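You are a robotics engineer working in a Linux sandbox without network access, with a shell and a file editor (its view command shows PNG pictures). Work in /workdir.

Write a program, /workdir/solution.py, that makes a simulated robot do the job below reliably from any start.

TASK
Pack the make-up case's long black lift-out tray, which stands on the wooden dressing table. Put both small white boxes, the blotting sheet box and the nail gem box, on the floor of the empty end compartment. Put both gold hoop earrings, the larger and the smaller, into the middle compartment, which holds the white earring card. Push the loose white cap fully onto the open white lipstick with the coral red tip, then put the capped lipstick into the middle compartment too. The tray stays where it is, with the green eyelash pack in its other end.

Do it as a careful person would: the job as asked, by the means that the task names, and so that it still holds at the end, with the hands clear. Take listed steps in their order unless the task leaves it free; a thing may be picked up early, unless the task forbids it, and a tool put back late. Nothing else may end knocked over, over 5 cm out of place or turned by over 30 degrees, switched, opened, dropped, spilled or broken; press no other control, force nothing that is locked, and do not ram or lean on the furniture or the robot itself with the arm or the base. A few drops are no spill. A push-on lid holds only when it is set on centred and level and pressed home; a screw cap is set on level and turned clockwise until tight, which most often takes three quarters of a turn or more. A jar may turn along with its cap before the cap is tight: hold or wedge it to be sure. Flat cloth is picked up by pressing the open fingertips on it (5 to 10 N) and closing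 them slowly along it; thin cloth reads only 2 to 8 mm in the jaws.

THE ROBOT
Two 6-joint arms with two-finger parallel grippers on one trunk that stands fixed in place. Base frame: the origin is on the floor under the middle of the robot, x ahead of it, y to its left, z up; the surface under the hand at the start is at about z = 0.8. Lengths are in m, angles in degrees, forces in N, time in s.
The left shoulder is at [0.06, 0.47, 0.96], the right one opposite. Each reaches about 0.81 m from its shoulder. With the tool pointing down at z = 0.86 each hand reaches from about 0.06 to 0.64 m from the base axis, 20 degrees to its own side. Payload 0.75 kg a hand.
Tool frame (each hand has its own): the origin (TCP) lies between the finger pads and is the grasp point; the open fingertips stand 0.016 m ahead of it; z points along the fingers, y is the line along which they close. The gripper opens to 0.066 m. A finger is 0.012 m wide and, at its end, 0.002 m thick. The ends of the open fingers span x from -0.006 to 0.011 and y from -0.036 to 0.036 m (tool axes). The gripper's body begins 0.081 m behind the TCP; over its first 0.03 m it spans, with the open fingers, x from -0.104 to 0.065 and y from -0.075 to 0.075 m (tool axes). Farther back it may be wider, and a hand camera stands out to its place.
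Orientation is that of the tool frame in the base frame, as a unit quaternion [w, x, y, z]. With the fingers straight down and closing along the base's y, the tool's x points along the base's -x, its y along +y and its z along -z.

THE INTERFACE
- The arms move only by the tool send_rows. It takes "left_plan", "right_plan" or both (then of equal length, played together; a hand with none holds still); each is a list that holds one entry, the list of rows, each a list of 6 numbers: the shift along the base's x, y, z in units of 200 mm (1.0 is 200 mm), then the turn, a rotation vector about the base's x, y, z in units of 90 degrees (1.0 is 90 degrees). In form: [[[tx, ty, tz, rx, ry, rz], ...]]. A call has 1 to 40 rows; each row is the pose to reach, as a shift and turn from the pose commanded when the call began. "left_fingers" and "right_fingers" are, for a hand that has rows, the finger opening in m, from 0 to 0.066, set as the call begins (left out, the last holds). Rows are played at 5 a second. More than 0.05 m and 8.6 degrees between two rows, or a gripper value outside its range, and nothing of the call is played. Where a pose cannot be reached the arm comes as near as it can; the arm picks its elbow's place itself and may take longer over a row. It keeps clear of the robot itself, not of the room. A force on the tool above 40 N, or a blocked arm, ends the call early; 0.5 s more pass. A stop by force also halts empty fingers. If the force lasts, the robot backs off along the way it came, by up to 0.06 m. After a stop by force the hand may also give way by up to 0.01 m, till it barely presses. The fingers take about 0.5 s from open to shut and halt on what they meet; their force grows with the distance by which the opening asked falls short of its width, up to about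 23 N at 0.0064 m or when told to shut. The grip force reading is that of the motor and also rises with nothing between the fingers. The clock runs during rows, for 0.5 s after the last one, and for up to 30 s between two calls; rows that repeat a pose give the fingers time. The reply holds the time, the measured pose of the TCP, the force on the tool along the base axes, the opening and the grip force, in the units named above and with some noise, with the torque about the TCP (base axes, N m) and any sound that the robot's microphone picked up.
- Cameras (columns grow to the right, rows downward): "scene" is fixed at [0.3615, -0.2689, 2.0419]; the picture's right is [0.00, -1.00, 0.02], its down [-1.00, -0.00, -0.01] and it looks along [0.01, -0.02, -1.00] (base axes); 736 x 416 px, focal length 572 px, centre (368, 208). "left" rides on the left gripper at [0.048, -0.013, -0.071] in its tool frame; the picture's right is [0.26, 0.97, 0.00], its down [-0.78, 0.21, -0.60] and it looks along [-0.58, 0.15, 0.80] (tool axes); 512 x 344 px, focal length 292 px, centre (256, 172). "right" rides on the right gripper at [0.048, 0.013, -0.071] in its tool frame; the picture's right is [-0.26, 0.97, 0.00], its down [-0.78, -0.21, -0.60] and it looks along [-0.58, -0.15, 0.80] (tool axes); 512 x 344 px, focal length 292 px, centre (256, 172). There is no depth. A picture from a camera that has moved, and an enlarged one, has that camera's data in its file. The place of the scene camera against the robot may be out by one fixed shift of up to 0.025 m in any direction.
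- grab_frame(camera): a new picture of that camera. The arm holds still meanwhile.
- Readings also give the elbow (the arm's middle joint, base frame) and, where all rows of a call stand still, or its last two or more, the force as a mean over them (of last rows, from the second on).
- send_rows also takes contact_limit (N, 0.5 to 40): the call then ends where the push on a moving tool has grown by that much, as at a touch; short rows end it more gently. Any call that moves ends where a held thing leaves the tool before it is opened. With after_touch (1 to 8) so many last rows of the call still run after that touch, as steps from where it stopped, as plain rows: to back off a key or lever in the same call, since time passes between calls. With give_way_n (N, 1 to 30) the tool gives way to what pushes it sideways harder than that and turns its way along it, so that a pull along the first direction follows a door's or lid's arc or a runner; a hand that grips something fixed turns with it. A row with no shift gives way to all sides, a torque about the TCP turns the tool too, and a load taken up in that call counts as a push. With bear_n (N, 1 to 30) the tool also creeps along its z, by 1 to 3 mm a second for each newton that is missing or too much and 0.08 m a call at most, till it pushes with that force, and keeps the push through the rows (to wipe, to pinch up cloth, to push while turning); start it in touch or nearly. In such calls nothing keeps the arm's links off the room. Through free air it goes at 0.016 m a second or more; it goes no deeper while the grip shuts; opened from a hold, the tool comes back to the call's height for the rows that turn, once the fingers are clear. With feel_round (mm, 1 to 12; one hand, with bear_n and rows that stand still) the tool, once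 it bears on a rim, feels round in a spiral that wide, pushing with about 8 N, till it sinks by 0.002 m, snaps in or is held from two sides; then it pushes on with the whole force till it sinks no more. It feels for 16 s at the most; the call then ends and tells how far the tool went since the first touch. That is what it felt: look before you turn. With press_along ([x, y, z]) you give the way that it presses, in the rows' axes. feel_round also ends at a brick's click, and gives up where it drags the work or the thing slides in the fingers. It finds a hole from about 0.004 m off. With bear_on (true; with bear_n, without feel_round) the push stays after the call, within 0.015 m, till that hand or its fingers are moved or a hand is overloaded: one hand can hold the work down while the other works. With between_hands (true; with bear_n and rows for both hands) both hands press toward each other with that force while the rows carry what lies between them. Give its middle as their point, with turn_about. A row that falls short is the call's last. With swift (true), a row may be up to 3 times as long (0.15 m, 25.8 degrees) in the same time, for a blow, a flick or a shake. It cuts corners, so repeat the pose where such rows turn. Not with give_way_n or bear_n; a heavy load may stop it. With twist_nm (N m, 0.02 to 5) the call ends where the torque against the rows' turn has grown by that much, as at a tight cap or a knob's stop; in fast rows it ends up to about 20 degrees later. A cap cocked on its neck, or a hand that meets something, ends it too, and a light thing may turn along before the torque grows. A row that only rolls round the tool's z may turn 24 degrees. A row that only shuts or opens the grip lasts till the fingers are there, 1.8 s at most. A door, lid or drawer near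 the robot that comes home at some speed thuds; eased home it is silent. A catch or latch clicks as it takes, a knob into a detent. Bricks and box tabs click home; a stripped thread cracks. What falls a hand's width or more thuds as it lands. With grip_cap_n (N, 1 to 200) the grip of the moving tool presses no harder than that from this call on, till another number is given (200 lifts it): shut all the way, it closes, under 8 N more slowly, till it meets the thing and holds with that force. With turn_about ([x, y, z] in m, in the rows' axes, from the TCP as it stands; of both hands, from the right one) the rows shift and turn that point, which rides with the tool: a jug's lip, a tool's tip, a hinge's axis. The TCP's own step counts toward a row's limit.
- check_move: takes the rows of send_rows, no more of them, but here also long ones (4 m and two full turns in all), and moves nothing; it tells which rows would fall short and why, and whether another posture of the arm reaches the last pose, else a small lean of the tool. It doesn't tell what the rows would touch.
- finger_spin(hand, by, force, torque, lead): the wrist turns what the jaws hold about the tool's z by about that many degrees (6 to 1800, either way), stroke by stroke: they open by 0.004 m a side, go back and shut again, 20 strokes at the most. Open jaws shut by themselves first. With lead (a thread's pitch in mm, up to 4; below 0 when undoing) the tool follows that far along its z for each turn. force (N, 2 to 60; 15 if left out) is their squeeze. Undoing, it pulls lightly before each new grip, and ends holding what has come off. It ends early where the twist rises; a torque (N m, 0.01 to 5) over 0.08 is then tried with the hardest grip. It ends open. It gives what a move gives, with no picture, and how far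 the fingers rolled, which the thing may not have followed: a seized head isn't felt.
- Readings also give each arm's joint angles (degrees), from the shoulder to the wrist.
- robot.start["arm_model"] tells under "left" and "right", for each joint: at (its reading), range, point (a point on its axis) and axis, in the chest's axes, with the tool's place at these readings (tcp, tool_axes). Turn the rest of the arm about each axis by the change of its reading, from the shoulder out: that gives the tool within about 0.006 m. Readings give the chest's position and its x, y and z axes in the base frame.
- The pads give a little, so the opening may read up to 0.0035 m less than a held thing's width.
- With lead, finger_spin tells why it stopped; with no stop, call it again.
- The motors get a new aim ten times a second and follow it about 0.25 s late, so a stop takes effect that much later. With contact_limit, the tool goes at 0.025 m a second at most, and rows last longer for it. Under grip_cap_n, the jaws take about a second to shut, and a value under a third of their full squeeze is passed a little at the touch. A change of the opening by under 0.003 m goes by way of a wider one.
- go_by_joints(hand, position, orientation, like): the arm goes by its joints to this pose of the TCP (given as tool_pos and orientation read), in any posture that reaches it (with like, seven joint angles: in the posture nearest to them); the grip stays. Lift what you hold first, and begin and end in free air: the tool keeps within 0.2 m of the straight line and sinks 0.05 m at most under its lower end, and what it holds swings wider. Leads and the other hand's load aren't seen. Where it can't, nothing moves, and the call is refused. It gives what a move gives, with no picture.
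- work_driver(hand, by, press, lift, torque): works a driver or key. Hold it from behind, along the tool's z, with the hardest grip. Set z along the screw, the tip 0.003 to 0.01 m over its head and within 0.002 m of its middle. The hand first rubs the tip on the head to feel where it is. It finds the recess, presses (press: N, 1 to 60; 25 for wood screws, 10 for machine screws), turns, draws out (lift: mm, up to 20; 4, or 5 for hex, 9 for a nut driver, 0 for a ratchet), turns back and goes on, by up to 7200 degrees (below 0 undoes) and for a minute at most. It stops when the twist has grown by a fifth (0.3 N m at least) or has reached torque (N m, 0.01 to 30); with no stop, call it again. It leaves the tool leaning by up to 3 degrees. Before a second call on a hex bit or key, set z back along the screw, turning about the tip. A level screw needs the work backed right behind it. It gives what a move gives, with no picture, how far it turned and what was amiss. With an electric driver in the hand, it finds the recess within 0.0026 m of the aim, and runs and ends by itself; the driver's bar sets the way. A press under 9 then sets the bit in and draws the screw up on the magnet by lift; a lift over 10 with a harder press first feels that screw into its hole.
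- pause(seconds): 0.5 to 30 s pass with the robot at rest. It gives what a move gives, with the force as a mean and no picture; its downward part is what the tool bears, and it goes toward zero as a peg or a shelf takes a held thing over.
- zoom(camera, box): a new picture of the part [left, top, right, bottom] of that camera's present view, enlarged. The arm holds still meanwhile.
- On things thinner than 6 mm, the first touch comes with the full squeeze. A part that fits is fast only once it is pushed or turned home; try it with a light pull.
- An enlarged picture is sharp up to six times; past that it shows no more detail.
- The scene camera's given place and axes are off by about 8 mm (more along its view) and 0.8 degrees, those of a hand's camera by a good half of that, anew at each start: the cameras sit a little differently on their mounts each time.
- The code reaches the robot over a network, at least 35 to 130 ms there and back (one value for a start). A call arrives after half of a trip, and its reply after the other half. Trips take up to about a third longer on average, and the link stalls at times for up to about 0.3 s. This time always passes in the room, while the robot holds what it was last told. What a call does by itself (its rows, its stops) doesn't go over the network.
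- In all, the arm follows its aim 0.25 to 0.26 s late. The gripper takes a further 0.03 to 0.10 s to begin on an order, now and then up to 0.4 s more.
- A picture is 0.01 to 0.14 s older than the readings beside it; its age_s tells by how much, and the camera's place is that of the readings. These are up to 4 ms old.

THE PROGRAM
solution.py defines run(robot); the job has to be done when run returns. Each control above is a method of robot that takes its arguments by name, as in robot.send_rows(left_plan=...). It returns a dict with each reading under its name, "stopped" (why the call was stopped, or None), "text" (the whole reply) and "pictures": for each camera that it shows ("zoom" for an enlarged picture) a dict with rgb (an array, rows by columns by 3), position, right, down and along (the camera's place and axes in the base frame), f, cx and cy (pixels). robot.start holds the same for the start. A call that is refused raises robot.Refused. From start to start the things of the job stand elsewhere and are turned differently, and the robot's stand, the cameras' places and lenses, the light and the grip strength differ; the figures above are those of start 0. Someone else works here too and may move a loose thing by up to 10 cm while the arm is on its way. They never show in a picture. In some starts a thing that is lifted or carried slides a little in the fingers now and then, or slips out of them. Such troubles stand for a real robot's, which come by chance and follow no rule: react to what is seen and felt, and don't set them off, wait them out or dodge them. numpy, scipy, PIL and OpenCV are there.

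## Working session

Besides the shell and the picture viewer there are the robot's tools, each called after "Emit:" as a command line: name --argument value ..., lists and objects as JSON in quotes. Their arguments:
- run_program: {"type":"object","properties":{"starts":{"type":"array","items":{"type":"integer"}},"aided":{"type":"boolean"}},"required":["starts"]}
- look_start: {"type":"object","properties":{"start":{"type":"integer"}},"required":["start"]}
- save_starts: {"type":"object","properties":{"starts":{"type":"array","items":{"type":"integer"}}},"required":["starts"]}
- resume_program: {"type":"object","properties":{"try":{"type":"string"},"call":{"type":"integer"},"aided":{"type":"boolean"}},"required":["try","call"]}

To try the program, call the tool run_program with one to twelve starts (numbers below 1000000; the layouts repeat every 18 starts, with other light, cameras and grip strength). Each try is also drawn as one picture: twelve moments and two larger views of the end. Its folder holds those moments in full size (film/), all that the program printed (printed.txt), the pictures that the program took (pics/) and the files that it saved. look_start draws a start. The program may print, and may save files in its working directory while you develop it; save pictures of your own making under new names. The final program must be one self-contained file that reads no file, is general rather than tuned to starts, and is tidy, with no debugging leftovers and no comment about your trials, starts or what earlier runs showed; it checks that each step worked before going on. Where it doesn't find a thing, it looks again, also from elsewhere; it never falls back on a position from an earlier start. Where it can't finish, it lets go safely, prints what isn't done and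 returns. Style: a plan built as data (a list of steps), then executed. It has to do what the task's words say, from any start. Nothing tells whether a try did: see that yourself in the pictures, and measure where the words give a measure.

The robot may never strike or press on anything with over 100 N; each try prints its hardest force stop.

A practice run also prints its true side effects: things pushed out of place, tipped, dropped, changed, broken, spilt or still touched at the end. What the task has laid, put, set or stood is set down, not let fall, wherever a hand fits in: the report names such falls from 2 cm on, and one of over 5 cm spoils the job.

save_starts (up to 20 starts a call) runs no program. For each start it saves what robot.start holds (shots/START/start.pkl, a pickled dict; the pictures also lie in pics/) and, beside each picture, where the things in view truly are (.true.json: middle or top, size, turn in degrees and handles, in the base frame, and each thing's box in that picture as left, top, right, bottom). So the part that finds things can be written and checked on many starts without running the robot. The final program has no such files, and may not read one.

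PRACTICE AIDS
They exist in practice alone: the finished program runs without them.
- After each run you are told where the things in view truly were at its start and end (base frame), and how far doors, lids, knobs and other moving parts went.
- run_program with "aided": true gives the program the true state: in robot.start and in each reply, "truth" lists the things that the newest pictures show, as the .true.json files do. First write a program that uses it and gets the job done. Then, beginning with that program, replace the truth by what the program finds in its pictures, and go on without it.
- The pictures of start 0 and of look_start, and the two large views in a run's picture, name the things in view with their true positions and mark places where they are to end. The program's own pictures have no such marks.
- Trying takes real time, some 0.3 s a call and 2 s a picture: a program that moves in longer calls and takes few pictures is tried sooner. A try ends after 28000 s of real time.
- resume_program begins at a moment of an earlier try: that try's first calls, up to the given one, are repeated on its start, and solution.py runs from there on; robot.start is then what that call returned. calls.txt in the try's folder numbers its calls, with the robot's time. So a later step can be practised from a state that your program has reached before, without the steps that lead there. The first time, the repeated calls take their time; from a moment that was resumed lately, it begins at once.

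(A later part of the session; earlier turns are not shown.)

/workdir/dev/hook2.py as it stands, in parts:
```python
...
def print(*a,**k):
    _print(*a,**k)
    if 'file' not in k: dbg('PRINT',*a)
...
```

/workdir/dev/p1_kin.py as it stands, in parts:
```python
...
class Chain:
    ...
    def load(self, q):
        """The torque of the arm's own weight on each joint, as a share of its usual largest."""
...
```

```bash
cd /workdir/dev; cat > t_st.py <<'EOF'
from off import *
import glob
A=[]
for d in sorted(glob.glob('/workdir/runs/015_*')):
    L=pickle.load(open(d+'/log.pkl','rb')); prev=None
    for i,(n,k,r) in enumerate(L):
        if n=='send_rows' and 'miss' in k:
            s='left' if 'left_plan' in k else 'right'; rows=np.array(k[s+'_plan'][0])
            small=len(rows)<=4 and rows[-1,2]<0
            if small: A.append((prev==i-1,*(k['miss'][:3]*1e3),r[s+'_contact_force'][2])); prev=i
            nx=L[i+1][1]
            if nx.get(s+'_fingers')==0 and r[s+'_opening']<.03 and r[s+'_opening']>.015:
                print(d[-7:],i,s[0],'miss z',[round(L[j][1]['miss'][2]*1e3,1) for j in range(i-2,i+1)],'Fz',[L[j][2][s+'_contact_force'][2] for j in range(i-2,i+2)],'open',L[i+1][2][s+'_opening'],'elbow',r[s+'_joint angles'][3])
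A=np.array(A,float)
for f in (0,1):
    B=A[(A[:,0]==f)&(A[:,4]<9)]; print('later' if f else 'first',len(B),'xy',np.percentile(np.hypot(B[:,1],B[:,2]),[50,90,99,100]),'z',np.percentile(B[:,3],[0,1,10,50,90,99,100]),'F',np.percentile(B[:,4],[0,1,10,50,90]))
EOF
python t_st.py
```

```text
start10 148 l miss z [np.float64(0.8), np.float64(0.4), np.float64(3.3)] Fz [1.3, 5.5, 11.4, 5.7] open 0.0042 elbow 57.2
start10 176 r miss z [np.float64(-2.1), np.float64(0.8), np.float64(5.3)] Fz [2.7, 3.8, 11.5, 13.2] open 0.004 elbow 83.9
start12 152 r miss z [np.float64(-1.6), np.float64(0.1), np.float64(3.9)] Fz [4.8, 3.6, 7.7, 8.5] open 0.0037 elbow 55.3
start12 167 r miss z [np.float64(-0.6), np.float64(-0.1), np.float64(4.2)] Fz [5.7, 6.4, 10.5, 9.4] open 0.0026 elbow 56.7
start12 199 l miss z [np.float64(-0.5), np.float64(-1.5), np.float64(3.8)] Fz [6.8, 6.3, 13.1, 11.8] open 0.0043 elbow 59.3
start13 147 l miss z [np.float64(-0.6), np.float64(2.3), np.float64(2.4)] Fz [5.4, 2.8, 8.6, 9.8] open 0.0026 elbow 54.8
start13 179 r miss z [np.float64(-3.3), np.float64(0.3), np.float64(4.4)] Fz [3.6, 5.2, 8.8, 9.9] open 0.004 elbow 61.0
start15 148 l miss z [np.float64(-1.0), np.float64(-0.2), np.float64(4.2)] Fz [6.3, 5.1, 7.4, 6.0] open 0.0024 elbow 51.3
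start15 179 r miss z [np.float64(-3.2), np.float64(1.5), np.float64(5.8)] Fz [3.1, 4.3, 13.5, 11.7] open 0.0037 elbow 71.1
start16 226 l miss z [np.float64(0.3), np.float64(0.2), np.float64(3.2)] Fz [5.8, 5.9, 14.1, 12.4] open 0.0022 elbow 87.7
start16 254 r miss z [np.float64(-0.6), np.float64(0.6), np.float64(5.0)] Fz [7.5, 6.8, 23.9, 6.3] open 0.0148 elbow 129.4
start16 268 r miss z [np.float64(-0.0), np.float64(-0.8), np.float64(4.7)] Fz [6.4, 6.4, 25.5, 7.3] open 0.0118 elbow 129.6
start16 282 r miss z [np.float64(0.2), np.float64(-0.6), np.float64(4.5)] Fz [7.2, 7.5, 21.6, 9.6] open 0.0166 elbow 129.7
start16 296 r miss z [np.float64(-1.3), np.float64(1.1), np.float64(4.3)] Fz [6.4, 7.7, 24.3, 5.5] open 0.003 elbow 129.8
start17 232 l miss z [np.float64(0.2), np.float64(1.2), np.float64(2.7)] Fz [2.6, 4.7, 6.8, 7.3] open 0.0024 elbow 55.6
start17 261 r miss z [np.float64(-0.0), np.float64(-0.6), np.float64(2.0)] Fz [5.1, 6.4, 11.1, 12.5] open 0.0024 elbow 97.6
_start2 167 r miss z [np.float64(-1.3), np.float64(1.1), np.float64(2.9)] Fz [4.5, 5.2, 12.4, 10.2] open 0.0038 elbow 74.2
_start2 196 l miss z [np.float64(0.2), np.float64(0.2), np.float64(3.8)] Fz [5.3, 5.8, 11.8, 9.8] open 0.0037 elbow 88.4
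_start3 173 r miss z [np.float64(1.7), np.float64(-1.5), np.float64(4.3)] Fz [2.3, 6.2, 12.3, 8.9] open 0.0025 elbow 67.3
_start3 203 l miss z [np.float64(-2.8), np.float64(-0.7), np.float64(3.5)] Fz [5.9, 3.8, 12.3, 11.8] open 0.0042 elbow 57.8
_start4 188 l miss z [np.float64(-1.3), np.float64(0.2), np.float64(1.1)] Fz [4.8, 2.3, 6.4, 5.4] open 0.0024 elbow 56.0
_start4 217 r miss z [np.float64(-0.7), np.float64(-0.5), np.float64(2.2)] Fz [6.4, 6.2, 9.8, 9.8] open 0.0024 elbow 105.7
_start5 150 r miss z [np.float64(0.5), np.float64(-0.3), np.float64(2.9)] Fz [5.9, 6.1, 13.8, 15.4] open 0.0022 elbow 111.4
_start5 178 l miss z [np.float64(-1.9), np.float64(3.0), np.float64(4.0)] Fz [2.9, 5.3, 11.5, 12.4] open 0.0033 elbow 62.9
_start6 215 l miss z [np.float64(0.4), np.float64(-2.5), np.float64(2.7)] Fz [6.4, 3.7, 9.1, 9.1] open 0.0035 elbow 55.3
_start6 248 r miss z [np.float64(-0.9), np.float64(0.7), np.float64(3.3)] Fz [5.5, 5.4, 12.7, 11.6] open 0.0043 elbow 72.5
_start9 207 r miss z [np.float64(-0.1), np.float64(0.1), np.float64(2.2)] Fz [5.4, 6.1, 12.7, 12.8] open 0.0032 elbow 106.4
_start9 237 l miss z [np.float64(0.5), np.float64(-0.5), np.float64(3.4)] Fz [5.9, 5.5, 13.4, 13.8] open 0.0026 elbow 89.1
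first 219 xy [0.96 1.99 3.43 4.35] z [-3.26 -2.92 -1.3   0.1   1.43  3.07  3.61] F [-3.5  -2.85  2.86  5.9   7.02]
later 672 xy [0.76 1.68 2.74 4.23] z [-6.66 -3.18 -1.16  0.01  1.16  3.01  4.44] F [-4.4   0.87  4.4   5.8   7.2 ]
```

```bash
cd /workdir/runs; sed -n '/=== STEP push the first box/,/=== done/p' 015_start2/debug.txt | grep -E 'lower|TROUBLE|  in ' | cut -c1-150; grep -h 'held cap' 015_*/debug.txt | awk '{printf "%s %s%s | ", $1,$5,""}'; echo; for s in 3 17; do grep -B1 -A8 "TROUBLE in pick_up" 015_start$s/debug.txt | grep -E 'obs|sightings|survey' | cut -c1-170; done; grep -A12 'left the tool' 015_start12/debug.txt | grep -E 'SOUND|held|obs' | cut -c1-190; grep -h 'held' 015_*/debug.txt | grep -v STOP | awk '{ if ($0 ~ /tilt ([4-9]|[1-9][0-9]) /) print }' | cut -c1-190 | head -20
```

```text
[94 153]   in first box True [-119.2   11.1    3. ] -179.9
[104 165]     lower [ 0.7 -1.8 13.3] [-0.8 -0.7  0.2] z 824.3 F [-3.0, 1.1, 37.2]
[108 169]   in first box True [-114.4  -16.2    3. ] 176.9
[122 191]     lower [-0.4 -0.2  0.4] [-0.2 -0.1  0.4] z 811.4 F [3.1, -1.3, 6.6]
[128 200]   in first box True [-111.5  -40.3    3. ] 179.4
[235 1.00/0.47 | [239 1.00/0.47 | [216 0.99/0.49 | [220 1.00/0.49 | [219 1.00/0.44 | [223 1.00/0.44 | [331 0.75/0.43 | [360 0.75/0.45 | [389 0.83/0.66 | [393 0.71/0.45 | [423 0.87/0.79 | [427 0.91/0.49 | [296 1.00/0.47 | [300 0.99/0.48 | [235 0.59/0.46 | [265 0.96/0.47 | [269 0.96/0.47 | [239 1.00/0.46 | [243 1.00/0.46 | [252 0.86/0.48 | [256 1.00/0.48 | [214 1.00/0.46 | [218 1.00/0.46 | [309 0.93/0.42 | [313 0.96/0.47 | [273 1.00/0.47 | [277 1.00/0.47 | 
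[80 149]   obs left first box NO 0.08/0.69 moved [ 0.  0. -0.] at [307.3 361.5 800. ] err [-30.7 -56.5   0. ] tyaw 16.0 yaw 18.7
[83 152]   sightings first box left [('0.78/0.87', 352.0, 451.0, 800.0), ('0.20/1.00', 358.0, 378.0, 800.0), ('0.17/1.00', 288.0, 370.0, 799.0)]
[83 152]   obs left first box OK 0.79/0.87 moved [-0.1 -0.1  0. ] at [351.5 450.9 800. ] err [-1.5  5.9  0. ] tyaw 16.0 yaw 17.2
[103 192]   obs left first box NO 0.00/0.53 moved [ 0.  0. -0.] at [382.9 140.9 800. ] err [ 23.9 -52.1   0. ] tyaw -25.0 yaw 164.5
[106 195]   sightings first box left [('0.98/0.85', 359.0, 194.0, 798.0), ('0.37/1.00', 382.0, 183.0, 797.0), ('0.12/1.00', 472.0, 96.0, 800.0), ('0.10/1.00', 514.0, 172.
[106 195]   obs left first box OK 0.98/0.85 moved [ 0.4  0.7 -0.4] at [358.1 193.5 800. ] err [-0.9  0.5  0. ] tyaw -25.0 yaw 155.6
[154 255] STOP stopped in row 8 (right hand): the held thing left the tool; the commanded pose is now the measured one
[154 255] TROUBLE in pick_up stopped in row 8 (right hand): the held thing left the tool; the commanded pose is now the measured one
[154 255] TROUBLE in put_in_tray stopped in row 8 (right hand): the held thing left the tool; the commanded pose is now the measured one
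[154 255] PRINT While trying to put the first hoop into the middle compartment: stopped in row 8 (right hand): the held thing left the tool; the commanded pose is now the measured one.
[155 255]   held first hoop 0.12/0.55 slid [0.3 0.1 0.6] [ 0.  -5.7  0.1] open 0.0 | nominal err [11.6  8.  90.6] tyaw -15.0 yaw -150.0 tilt 0 vs 1
[158 259]   obs right first hoop OK 1.01/1.00 moved [-0.3  0.2  0. ] at [ 642.8 -342.5  800. ] err [ 3.8  6.5 -1.3] tyaw -15.0 yaw 0.0
[153 237]   held first hoop 1.11/0.55 slid [-4.6  0.8  1. ] [ -0.9 -13.9  -0.8] open 0.0025 | nominal err [ 2.5 -3.9  0.4] tyaw 56.0 yaw 71.2 tilt 18 vs 0
[393 512]   held cap 0.71/0.45 slid [ 0.3 -0.5 -3.3] [-1.5  2.1 -0.5] open 0.02 | nominal err [-3.8 -4.3 -1.2] tyaw 46.0 yaw 180.0 tilt 4 vs 0
[427 557]   held cap 0.91/0.49 slid [-5.5 -0.3 11.6] [-1.1  5.8 -0.5] open 0.02 | nominal err [-3.1 -3.2 13.3] tyaw 46.0 yaw -180.0 tilt 7 vs 0
[181 270]   held second hoop 1.01/0.73 slid [ 7.7 -0.6 -1.3] [ 1.6  3.4 -0.8] open 0.0022 | nominal err [ -2.1 -11.3   0.9] tyaw 105.0 yaw -119.6 tilt 4 vs 1
[159 228]   held second box 0.82/0.71 slid [0.6 1.2 3.8] [ 0.1  5.  -0. ] open 0.047 | nominal err [3.3 2.9 4.8] tyaw -104.0 yaw -104.0 tilt 4 vs 1
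```

```bash
cd /workdir; ls; ls dev; wc -l dev/p*.py; cat dev/build.sh
```

```text
__pycache__
dev
dev_bak1
dev_bak2
pics
runs
shots
solution.py
start0
tools_truth.py
base0.py
build.sh
cal0.py
cal1.py
ed.py
fake.py
fric0.py
fric1.py
fric2.py
gather.py
hook.py
hook0.py
hook2.py
off.py
p1_kin.py
p2_arm.py
p3_see.py
p4_world.py
p5_job.py
sh.py
sim.py
t_cal2.py
t_cal3.py
t_cal4.py
t_cal5.py
t_cp.py
t_cp2.py
t_dim.py
t_f3.py
t_fing.py
t_fing2.py
t_k.py
t_plan0.py
t_plan1.py
t_scene.py
t_see0.py
t_sl.py
t_sl2.py
t_st.py
t_w1.py
truth.py
v.py
x_cap.py
  278 dev/p1_kin.py
  274 dev/p2_arm.py
  319 dev/p3_see.py
  342 dev/p4_world.py
  423 dev/p5_job.py
 1636 total
#!/bin/bash
# build.sh [extra parts...]
cd /workdir/dev; cat p1_kin.py p2_arm.py p3_see.py p4_world.py $(ls p5_job.py 2>/dev/null) "$@" > ../solution.py; python -m py_compile ../solution.py && wc -l ../solution.py
```

```bash
cd /workdir/dev; cat p1_kin.py p2_arm.py
```

```text
"""Pack the make-up tray: two boxes, two hoop earrings and the capped lipstick.

The arms' readings are off by some millimetres and degrees, so each arm first calibrates
itself on its own fingertips and on the tray's rim. Things are found by fitting their known
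shapes to the pictures, and each step is checked by eye before the next one begins.

Lengths are in m and angles in radians, unless a name or a comment says otherwise. A pose is
a 4 x 4 matrix. The pose of a hand has the tool's axes and lies between the fingertips.
"""
import functools
import itertools
from contextlib import suppress
from dataclasses import dataclass, field, replace

import cv2
import numpy as np
from scipy import ndimage
from scipy.optimize import differential_evolution
from scipy.spatial.transform import Rotation

DEG = np.pi / 180

# ----------------------------------------------------------------------------- measures

TABLE = 0.8
TRAY_OUTER = np.array([0.356, 0.143])
TRAY_INNER = np.array([0.347, 0.134])
TRAY_HEIGHT = 0.052
FLOOR_LEVEL = 0.003
FLOOR = TABLE + FLOOR_LEVEL
TRIM_HEIGHT = 0.005
COMPARTMENT = np.array([0.108, 0.134])
COMPARTMENT_PITCH = 0.119
END, MIDDLE = -COMPARTMENT_PITCH, 0.0    # along the tray, whose x axis points to the eyelashes
CASE = np.array([0.38, 0.278, 0.455])
CASE_FRAME = 0.022
CARD = np.array([0.056, 0.066, 0.001])
BOX = np.array([0.074, 0.05, 0.022])
HOOP_RADIUS, HOOP_WIRE = 0.0282, 0.0026
CAP_RADIUS, CAP_HEIGHT = 0.0106, 0.0466
BASE_RADIUS, BASE_HEIGHT = 0.0106, 0.0265
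SLEEVE_RADIUS, SLEEVE_TOP = 0.0075, 0.0457
BULLET_RADIUS, BULLET_SHOULDER, BULLET_TOP = 0.0059, 0.0583, 0.067
CAPPED_HEIGHT = BASE_HEIGHT + CAP_HEIGHT

OPEN = 0.066
TIP = np.array([0.0025, 0.0, 0.016])     # the middle of the fingertips, in the tool frame
FINGER_WIDTH, FINGER_END = 0.012, 0.0015
FINGER_FLARE, FINGER_TAPER = 0.36, 0.42  # growth of half width and thickness with the length


class Trouble(Exception):
    """A step did not go as planned."""


# ----------------------------------------------------------------------------- poses

def turn(axis, angle):
    """Poses turned about the axis 0, 1 or 2."""
    angle = np.asarray(angle, float)
    pose = np.tile(np.eye(4), angle.shape + (1, 1))
    i, j = (axis + 1) % 3, (axis + 2) % 3
    pose[..., i, i] = pose[..., j, j] = np.cos(angle)
    pose[..., j, i], pose[..., i, j] = np.sin(angle), -np.sin(angle)
    return pose


def shift(x=0.0, y=0.0, z=0.0):
    """Poses that are only shifted."""
    offset = np.stack(np.broadcast_arrays(x, y, z), -1)
    pose = np.tile(np.eye(4), offset.shape[:-1] + (1, 1))
    pose[..., :3, 3] = offset
    return pose


def twist(motion):
    """Poses for shifts followed by rotation vectors."""
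    motion = np.array(motion, float)
    pose = shift(*np.moveaxis(motion[..., :3], -1, 0))
    pose[..., :3, :3] = Rotation.from_rotvec(motion[..., 3:]).as_matrix()
    return pose


def inverse(pose):
    return np.linalg.inv(pose)


def transform(pose, points):
    return points @ np.swapaxes(pose[..., :3, :3], -1, -2) + pose[..., None, :3, 3]


def place_of(pose):
    return pose[..., :3, 3]


def yaw_of(pose):
    return np.arctan2(pose[1, 0], pose[0, 0])


def difference(a, b):
    """The shifts and rotation vectors that lead from pose a to poses b, in the base's axes."""
    spin = Rotation.from_matrix(b[..., :3, :3] @ a[:3, :3].T).as_rotvec()
    return np.concatenate([place_of(b) - place_of(a), spin], -1)


def untwist(pose):
    return difference(np.eye(4), pose)


def lean_of(pose):
    """The angle between the z axis and the vertical line."""
    return np.arccos(np.minimum(np.abs(pose[..., 2, 2]), 1))


def products(*batches):
    """All products of one pose from each batch."""
    poses = np.eye(4)[None]
    for batch in batches:
        poses = (poses[:, None] @ np.reshape(batch, (1, -1, 4, 4))).reshape(-1, 4, 4)
    return poses


def grid(*values):
    """All combinations of the values, as one flat array for each."""
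    return [v.ravel() for v in np.meshgrid(*values, indexing="ij")]


def norm(vectors):
    return np.linalg.norm(vectors, axis=-1)


DOWN = turn(1, np.pi)
YAWS = turn(2, np.arange(24) * 15 * DEG)


# ----------------------------------------------------------------------------- arm geometry

class Chain:
    """Waist, shoulder, elbow, forearm roll, wrist pitch and wrist roll of one arm."""

    LOW = np.array([-120, -65, 20, -75, 15, -165]) * DEG
    HIGH = np.array([120, 76, 150, 75, 120, 165]) * DEG

    def __init__(self, model, chest):
        points = np.array(model["point"])
        self.shoulder = points[1] + chest
        self.upper = norm(points[3] - points[1])
        self.fore = norm(points[5] - points[3])
        self.to_tip = shift(*TIP) @ shift(z=norm(np.array(model["tcp"]) - points[5]))

    def frames(self, q):
        """The poses of shoulder, elbow, wrist and hand."""
        shoulder = shift(*self.shoulder) @ turn(2, q[..., 0]) @ turn(1, q[..., 1])
        elbow = shoulder @ shift(z=self.upper) @ turn(1, q[..., 2]) @ turn(2, q[..., 3])
        wrist = elbow @ shift(z=self.fore) @ turn(1, q[..., 4])
        return shoulder, elbow, wrist, wrist @ turn(2, q[..., 5]) @ self.to_tip

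    def pose(self, q):
        return self.frames(q)[-1]

    def joints(self, pose):
        """The joint angles for poses of the hand; a pose too far away gives a straight arm."""
        x, y, z = np.moveaxis(place_of(pose @ inverse(self.to_tip)) - self.shoulder, -1, 0)
        out = np.hypot(x, y)
        cosine = (out**2 + z**2 - self.upper**2 - self.fore**2) / (2 * self.upper * self.fore)
        elbow = np.arccos(np.clip(cosine, -1, 1))
        shoulder = np.arctan2(out, z) - np.arctan2(self.fore * np.sin(elbow),
                                                   self.upper + self.fore * np.cos(elbow))
        waist = np.arctan2(y, x)
        rest = turn(1, -shoulder - elbow) @ turn(2, -waist) @ pose
        return np.stack([waist, shoulder, elbow,
                         np.arctan2(rest[..., 1, 2], rest[..., 0, 2]),
                         np.arccos(np.clip(rest[..., 2, 2], -1, 1)),
                         np.arctan2(rest[..., 2, 1], -rest[..., 2, 0])], -1)

    def allows(self, q):
        return np.all((q > self.LOW) & (q < self.HIGH), axis=-1)

    def load(self, q):
        """The torque of the arm's own weight on each joint, as a share of its usual largest."""
        shoulder, elbow, wrist, hand = self.frames(q)
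        hand_mass = transform(hand, np.array([[-0.02, 0, -0.13]]))[0]
        fore_mass = (place_of(elbow) + place_of(wrist)) / 2

        def torque(frame, axis, mass):
            return -np.cross(frame[:3, axis], mass - place_of(frame))[2]

        return np.array([0.0,
                         (torque(shoulder, 1, hand_mass) + torque(shoulder, 1, fore_mass)) / 0.9,
                         (torque(elbow @ turn(2, -q[3]), 1, (hand_mass + fore_mass) / 2)) / 0.25,
                         torque(elbow, 2, hand_mass) / 0.05,
                         torque(wrist, 1, hand_mass) / 0.05,
                         torque(wrist, 2, hand_mass) / 0.02])


def finger_outline(opening, side, lengths):
    """The four edges of a finger, at these lengths from its end, in the hand's frame."""
    d = np.asarray(lengths)[:, None]
    half_width = np.minimum(FINGER_WIDTH / 2 + FINGER_FLARE * d, 0.032)
    thickness = np.minimum(FINGER_END + FINGER_TAPER * d, 0.026)
    x = half_width * [1, 1, -1, -1]
    y = side * (opening / 2 + thickness * [1, 0, 0, 1] + 0.09 * d * [0, 1, 1, 0])
    return np.stack(np.broadcast_arrays(x, y, -d), -1).reshape(-1, 3)


def hand_spheres(opening):
    """Centres and radii that cover the fingers, their rail, the cameras and the wrist."""
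    lengths = np.r_[np.arange(0, 0.066, 0.005), 0.075, 0.09]
    parts = [(finger_outline(opening, side, lengths), 0.0) for side in (1, -1)]
    parts += [
        (np.stack(grid([-0.018, 0.013], np.linspace(-0.063, 0.063, 7), [-0.105]), -1), 0.017),
        (np.stack(grid([0.05], [-0.013, 0.013], [-0.1]), -1), 0.016),
        (np.stack(grid([-0.097, -0.06], [-0.01, 0.01], [-0.13]), -1), 0.028),
        (np.stack(grid([-0.005], [0.0], [-0.15, -0.18, -0.215]), -1), 0.042),
    ]
    return (np.concatenate([centres for centres, _ in parts]),
            np.concatenate([np.full(len(centres), radius) for centres, radius in parts]))


TIGHT_BERTH, WIDE_BERTH = (0.0, 0.008), (0.006, 0.02)


@dataclass
class Block:
    """An obstacle: a cuboid round a pose, with the least and the wanted distance from it."""
    pose: np.ndarray
    size: np.ndarray
    berth: tuple = WIDE_BERTH

    def distance(self, points):
        outside = np.abs((points - place_of(self.pose)) @ self.pose[:3, :3]) - self.size / 2
        return norm(np.maximum(outside, 0)) + np.minimum(outside.max(-1), 0)

    def cuts(self, eye, points):
        """Whether the block lies between the eye and each point."""
        eye, points = ((p - place_of(self.pose)) @ self.pose[:3, :3] for p in (eye, points))
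        shares = [(side * self.size / 2 - eye) / (points - eye + 1e-12) for side in (1, -1)]
        enter, leave = np.minimum(*shares).max(-1), np.maximum(*shares).min(-1)
        return (enter < leave) & (enter < 0.99) & (leave > 0)


def room(chain, q, opening, blocks, cargo=None):
    """For each posture its room: 0 at the least distance from a block, 1 at the wanted one."""
    def share(gap, berth):
        return (gap - berth[0]) / (berth[1] - berth[0])

    _, elbow, wrist, hand = chain.frames(q)
    centres, radii = hand_spheres(opening)
    if cargo is not None:
        centres, radii = np.r_[centres, cargo], np.r_[radii, np.zeros(len(cargo))]
    shares = np.linspace(0, 0.85, 6)[:, None]
    forearm = place_of(elbow)[:, None] * (1 - shares) + place_of(wrist)[:, None] * shares
    points = np.concatenate([transform(hand, centres), forearm], 1)
    radii = np.r_[radii, np.full(len(shares), 0.035)]
    least = share(np.where(radii > 0, points[..., 2] - radii - TABLE, np.inf).min(1), WIDE_BERTH)
    for block in blocks:
        near = block.distance(place_of(hand)) < (0.55 if block.size[2] > 0.1 else 0.17)
        if near.any():
            gap = (block.distance(points[near]) - radii).min(1)
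            least[near] = np.minimum(least[near], share(gap, block.berth))
    return least


def strain(chain, poses, opening, blocks, lift=0.0, cargo=None):
    """How awkward it is to come down by `lift` to each pose; infinite where it can't be done."""
    q, above = chain.joints(poses), chain.joints(shift(z=lift) @ poses)
    cost = np.full(len(poses), np.inf)
    usable = chain.allows(q) & chain.allows(above) & (np.abs(q - above).max(-1) < 1.0)
    if usable.any():
        q, above = q[usable], above[usable]
        free = room(chain, q, opening, blocks, cargo)
        cost[usable] = (np.where(free < 0, np.inf, 4 * np.maximum(1 - free, 0) ** 2)
                        + (lean_of(poses[usable]) / (25 * DEG)) ** 2
                        + (np.maximum(38 * DEG - above[:, 2], 0) / (14 * DEG)) ** 2
                        + (np.maximum(35 * DEG - q[:, 4], 0) / (15 * DEG)) ** 2
                        + (q[:, 3] / (70 * DEG)) ** 2
                        + 0.3 * (q[:, 5] / (150 * DEG)) ** 2)
    return cost


# ----------------------------------------------------------------------------- estimation

class Filter:
    """A Kalman filter whose state has named parts: arms, the scene camera and things.

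    A measurement is a pose that was fitted with the prediction and its doubt as the prior.
    `predict` gives that prediction from the parts with the given names.
    """

    def __init__(self):
        self.parts, self.state, self.covariance = {}, np.zeros(0), np.zeros((0, 0))

    def __getitem__(self, name):
        return self.state[self.parts[name]]

    def restart(self, name, deviations, values=0.0):
        if name not in self.parts:
            self.parts[name] = len(self.state) + np.arange(len(deviations))
            self.state = np.pad(self.state, (0, len(deviations)))
            self.covariance = np.pad(self.covariance, (0, len(deviations)))
        part = self.parts[name]
        self.state[part], self.covariance[part], self.covariance[:, part] = values, 0, 0
        self.loosen(name, deviations)

    def loosen(self, name, deviations):
        self.covariance[self.parts[name], self.parts[name]] += np.square(deviations)

    def slope(self, predict, names):
        """How the predicted pose moves, in its own axes, with each number of the state."""
        back, slope = inverse(predict()), np.zeros((6, len(self.state)))
        for index in np.concatenate([self.parts[name] for name in names]):
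            self.state[index] += 1e-5
            slope[:, index] = untwist(back @ predict()) / 1e-5
            self.state[index] -= 1e-5
        return slope

    def doubt(self, predict, names, noise):
        slope = self.slope(predict, names)
        return slope @ self.covariance @ slope.T + noise

    def update(self, predict, names, noise, pose, covariance):
        before = self.state
        for _ in range(3):
            slope = self.slope(predict, names)
            gain = self.covariance @ slope.T @ inverse(slope @ self.covariance @ slope.T + noise)
            surprise = untwist(inverse(predict()) @ pose) + slope @ (self.state - before)
            self.state = before + gain @ surprise
        keep = np.eye(len(before)) - gain @ slope
        self.covariance = keep @ self.covariance @ keep.T + gain @ (noise + covariance) @ gain.T


# ----------------------------------------------------------------------------- moving

class Arm:
    """One arm. Poses are true ones; postures are the joint angles as they are read.

    Its errors are an offset and a sag for each joint, a height, and its camera's shift and turn.
    Friction lets each joint trail its aim by up to its play; its slack is the share of that
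    by which it trails now. The aims allow for it, and the play is learnt as joints turn back.
    """

    ERRORS = np.r_[np.full(6, 1.8 * DEG), np.full(6, 0.5 * DEG), 0.002,
                   np.full(3, 0.005), np.full(3, 0.5 * DEG)]
    PLAY = np.array([0.18, 0.1, 0.42, 0.25, 0.25, 0.18]) * DEG
    PLAY_BY_LOAD = np.array([0, 1.1, 0, 0, 0, 0]) * DEG
    SAG_BY_LOAD = np.array([0, 1.4, 0, 0, 0, 0]) * DEG
    STILL = np.array([0.02, 0.04, 0.04, 0.06, 0.06, 0.15]) * DEG
    STIFFNESS = np.array([43, 265, 280, 10, 37, 10])    # N m / rad
    ROW_UNITS = np.array([0.2, 0.2, 0.2, 90 * DEG, 90 * DEG, 90 * DEG])
    ROW_SHIFT, ROW_TURN = 0.047, 8.2 * DEG
    STAGE = 0.012

    def __init__(self, robot, side, estimate):
        self.robot, self.side, self.estimate = robot, side, estimate
        estimate.restart(side, self.ERRORS)
        self.chain = Chain(robot.start["arm_model"][side], np.array(robot.start["chest position"]))
        self.friction, self.slack, self.sounds = np.ones(6), np.zeros(6), ""
        self.read(robot.start)
        self.first_picture = robot.start["pictures"][side]
        self.given_mount = inverse(self.chain.pose(self.q)) @ camera_pose(self.first_picture)
        self.calibrated = False
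        self.held, self.hold = None, None

    def read(self, reply):
        tool = shift(*reply[self.side + "_tool_pos"])
        tool[:3, :3] = Rotation.from_quat(np.roll(reply[self.side + "_orientation"], -1)).as_matrix()
        self.q = self.chain.joints(tool @ shift(*TIP))
        self.opening = reply[self.side + "_opening"]
        self.sounds += reply.get("heard") or ""
        self.reply = reply

    def pose(self, q=None):
        q = self.q if q is None else q
        errors = self.estimate[self.side]
        bent = q + errors[:6] + errors[6:12] * self.chain.load(q)
        return shift(z=errors[12]) @ self.chain.pose(bent)

    def posture(self, pose):
        errors = self.estimate[self.side]
        q = self.chain.joints(shift(z=-errors[12]) @ pose) - errors[:6]
        return q - errors[6:12] * self.chain.load(q)

    def mount(self):
        """The camera's pose in the hand."""
        return self.given_mount @ twist(self.estimate[self.side][13:])

    def send(self, rows, **options):
        options[self.side + "_plan"] = [(np.array(rows) / self.ROW_UNITS).tolist()]
        try:
            self.read(self.robot.send_rows(**options))
        except self.robot.Refused as refusal:
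            raise Trouble(f"a move was refused ({refusal})") from refusal

    def set_fingers(self, opening):
        before = self.q
        self.send(np.zeros((1, 6)), **{self.side + "_fingers": float(opening)})
        self.slack = np.clip(self.slack - (self.q - before) / self.play(before), -1, 1)

    def play(self, q):
        return self.friction * (self.PLAY + self.PLAY_BY_LOAD * np.abs(self.chain.load(q)))

    def aim(self, q, slack):
        return q + slack * self.play(q) - self.SAG_BY_LOAD * self.chain.load(q)

    def stations(self, postures):
        """The postures without their slightest changes, each with the slack that it leaves."""
        stations = [(self.q, self.slack)]
        for posture in postures:
            q, slack = stations[-1]
            moving = np.abs(posture - q) > self.STILL
            stations.append((np.where(moving, posture, q),
                             np.where(moving, np.sign(posture - q), slack)))
        return stations

    def paced(self, motions, pace):
        """Rows along the motions that begin and end gently."""
        motions = np.r_[np.zeros((1, 6)), motions]
        steps = np.diff(motions, axis=0)
        lengths = np.maximum(norm(steps[:, :3]) / self.ROW_SHIFT, norm(steps[:, 3:]) / self.ROW_TURN)
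        way = np.r_[0, np.cumsum(lengths + 1e-9)]
        shares = np.r_[0.5, np.ones(max(0, int(np.ceil(way[-1] / pace - 1.25)))), 0.5, 0.25]
        marks = np.cumsum(shares) / shares.sum() * way[-1]
        return np.stack([np.interp(marks, way, column) for column in motions.T], -1)

    def learn_play(self, before, q, slack):
        pushed, short = q != before, (q - self.q) / self.play(q)
        if np.abs(q - before).max() < 5 * DEG:
            turned_back = pushed & (self.slack * slack < 0)
            self.friction = np.clip(self.friction * (1 + 0.15 * turned_back * short * slack), 0.7, 1.7)
            stuck = pushed & ((self.q - before) * slack < 0.3 * np.abs(q - before))
            slack = np.where(pushed, np.where(stuck, 0.85, 1) * slack, np.clip(slack + short, -1, 1))
        self.slack = slack

    def follow(self, postures, pace=1.0, **options):
        """Move through the postures. Gives the reason if the robot stopped on the way."""
        while len(postures):
            before, stations = self.q, self.stations(postures)
            tools = self.chain.pose(np.array([self.aim(*s) for s in stations])) @ shift(*-TIP)
            motions = difference(tools[0], tools[1:])
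            count = max(1, np.logical_and.accumulate(norm(motions[:, 3:]) < 150 * DEG).sum())
            while len(rows := self.paced(motions[:count], pace)) > 40:
                count, pace = (count * 3 // 4, pace) if count > 1 else (1, pace * 1.3)
            self.send(rows, **options)
            if self.reply["stopped"]:
                self.slack = np.zeros(6)
                return self.reply["stopped"]
            self.learn_play(before, *stations[count])
            postures = postures[count:]
        return None

    def line(self, start, end, spacing=0.02):
        """Postures that lead the fingertips straight from one posture to another."""
        ends = place_of(self.chain.pose(np.array([start, end])))
        count = 1 + int(max(norm(ends[1] - ends[0]) / spacing, np.abs(end - start).max() / 0.15))
        poses = self.chain.pose(np.linspace(start, end, count + 1)[1:])
        poses[:, :3, 3] = np.linspace(*ends, count + 1)[1:]
        return self.chain.joints(poses)

    def slide(self, pose, pace=0.5, **options):
        """Go straight to a pose nearby. Gives the reason if the robot stopped on the way."""
        postures = self.line(self.q, self.posture(pose), 0.005)
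        if np.abs(np.diff(np.r_[[self.q], postures], axis=0)).max() > 0.5:
            raise Trouble("the wrist would have to swing round")
        return self.follow(postures, pace, **options)

    def lower(self, pose):
        """Go down in short stages till there or held up. Gives the height that is left."""
        left = self.pose()[2, 3] - pose[2, 3]
        for height in np.linspace(left, 0, 2 + int(abs(left) / self.STAGE))[1:]:
            stopped = self.slide(shift(z=height) @ pose, 0.3)
            left = self.pose()[2, 3] - pose[2, 3]
            if stopped or left - height > self.STAGE / 2:
                break
        return left

    def press(self, force):
        """Push straight down with about this force in N, and ease off again."""
        rises = (self.chain.pose(self.q + 1e-4 * np.eye(6)) - self.chain.pose(self.q))[:, 2, 3] / 1e-4
        shares = np.interp(np.arange(15), [0, 5, 10, 14], [0, 1, 1, 0])
        aims = self.q - np.outer(shares, force * rises / self.STIFFNESS)
        tools = self.chain.pose(aims) @ shift(*-TIP)
        self.send(difference(tools[0], tools[1:]))

    def settle(self, pose, within=0.001, height_within=0.002, rounds=5):
        """Correct the hand's miss of a pose till it is small, with as few joints as will do."""
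        for _ in range(rounds):
            miss = difference(self.pose(), pose)
            if abs(miss[2]) > height_within or norm(miss[:2]) > 0.003 or norm(miss[3:]) > 1.2 * DEG:
                reason = self.slide(pose)
            elif norm(miss[:2]) > within:
                wrist = np.eye(6)[3:5]
                slopes = place_of(self.chain.pose(self.q + 1e-4 * wrist) - self.chain.pose(self.q))
                turns = np.linalg.lstsq(slopes[:, :2].T / 1e-4, miss[:2], rcond=0.2)[0]
                reason = self.follow([self.q + 0.9 * turns @ wrist])
            else:
                return
            if reason:
                raise Trouble(reason)

    def retreats(self, q):
        """Postures with the hand drawn up, back and aside from a posture."""
        pose, waist = self.chain.pose(q), shift(*self.chain.shoulder)
        reach = place_of(pose)[:2] - self.chain.shoulder[:2]
        back = -np.outer([0, 0.07, 0.15, 0.25], reach / norm(reach))
        rise = max(0.0, TABLE + 0.14 - pose[2, 3])
        swings = waist @ turn(2, np.array([0, -14, 14]) * DEG) @ inverse(waist)
        postures = self.chain.joints(products(swings, shift(*back.T, rise), pose))
        return [q] + list(postures[self.chain.allows(postures)])

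    def route(self, goal, blocks, cargo):
        """The shortest of many ways to a posture that keeps clear of the blocks."""
        @functools.cache
        def leg(start, end):
            postures = self.line(np.array(start), np.array(end))
            smooth = np.abs(np.diff(np.r_[[start], postures], axis=0)).max() < 0.4
            free = room(self.chain, postures, self.opening, blocks, cargo).min()
            return postures, free if smooth else -np.inf

        wanted = min(1, room(self.chain, np.array([self.q, goal]), self.opening, blocks, cargo).min())
        ways = [np.array([self.q, first, last, goal])
                for first in self.retreats(self.q) for last in self.retreats(goal)]
        best, most = None, min(0, wanted - 0.15)
        for way in sorted(ways, key=lambda way: norm(np.diff(way, axis=0)).sum()):
            legs = [leg(tuple(a), tuple(b)) for a, b in zip(way, way[1:]) if (a != b).any()]
            free = min(free for _, free in legs)
            if free > most:
                best, most = np.concatenate([postures for postures, _ in legs]), free
            if most > wanted - 0.05:
                break
        if best is None:
            raise Trouble("there is no free way for the arm")
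        return best

    def travel(self, pose, blocks):
        cargo = transform(self.hold, self.held.shape.vertices) if self.held else None
        if reason := self.follow(self.route(self.posture(pose), blocks, cargo)):
            raise Trouble(reason)


def camera_pose(data):
    """The pose that is given with a picture."""
    pose = shift(*data["position"])
    axes = np.stack([data["right"], data["down"], data["along"]], 1)
    pose[:3, :3] = Rotation.from_matrix(axes).as_matrix()
    return pose


def shot(robot, camera, box=None):
    """The data of a new picture, or of the enlarged part of one."""
    if box is None:
        return robot.grab_frame(camera=camera)["pictures"][camera]
    return robot.zoom(camera=camera, box=[int(round(edge)) for edge in box])["pictures"]["zoom"]
```

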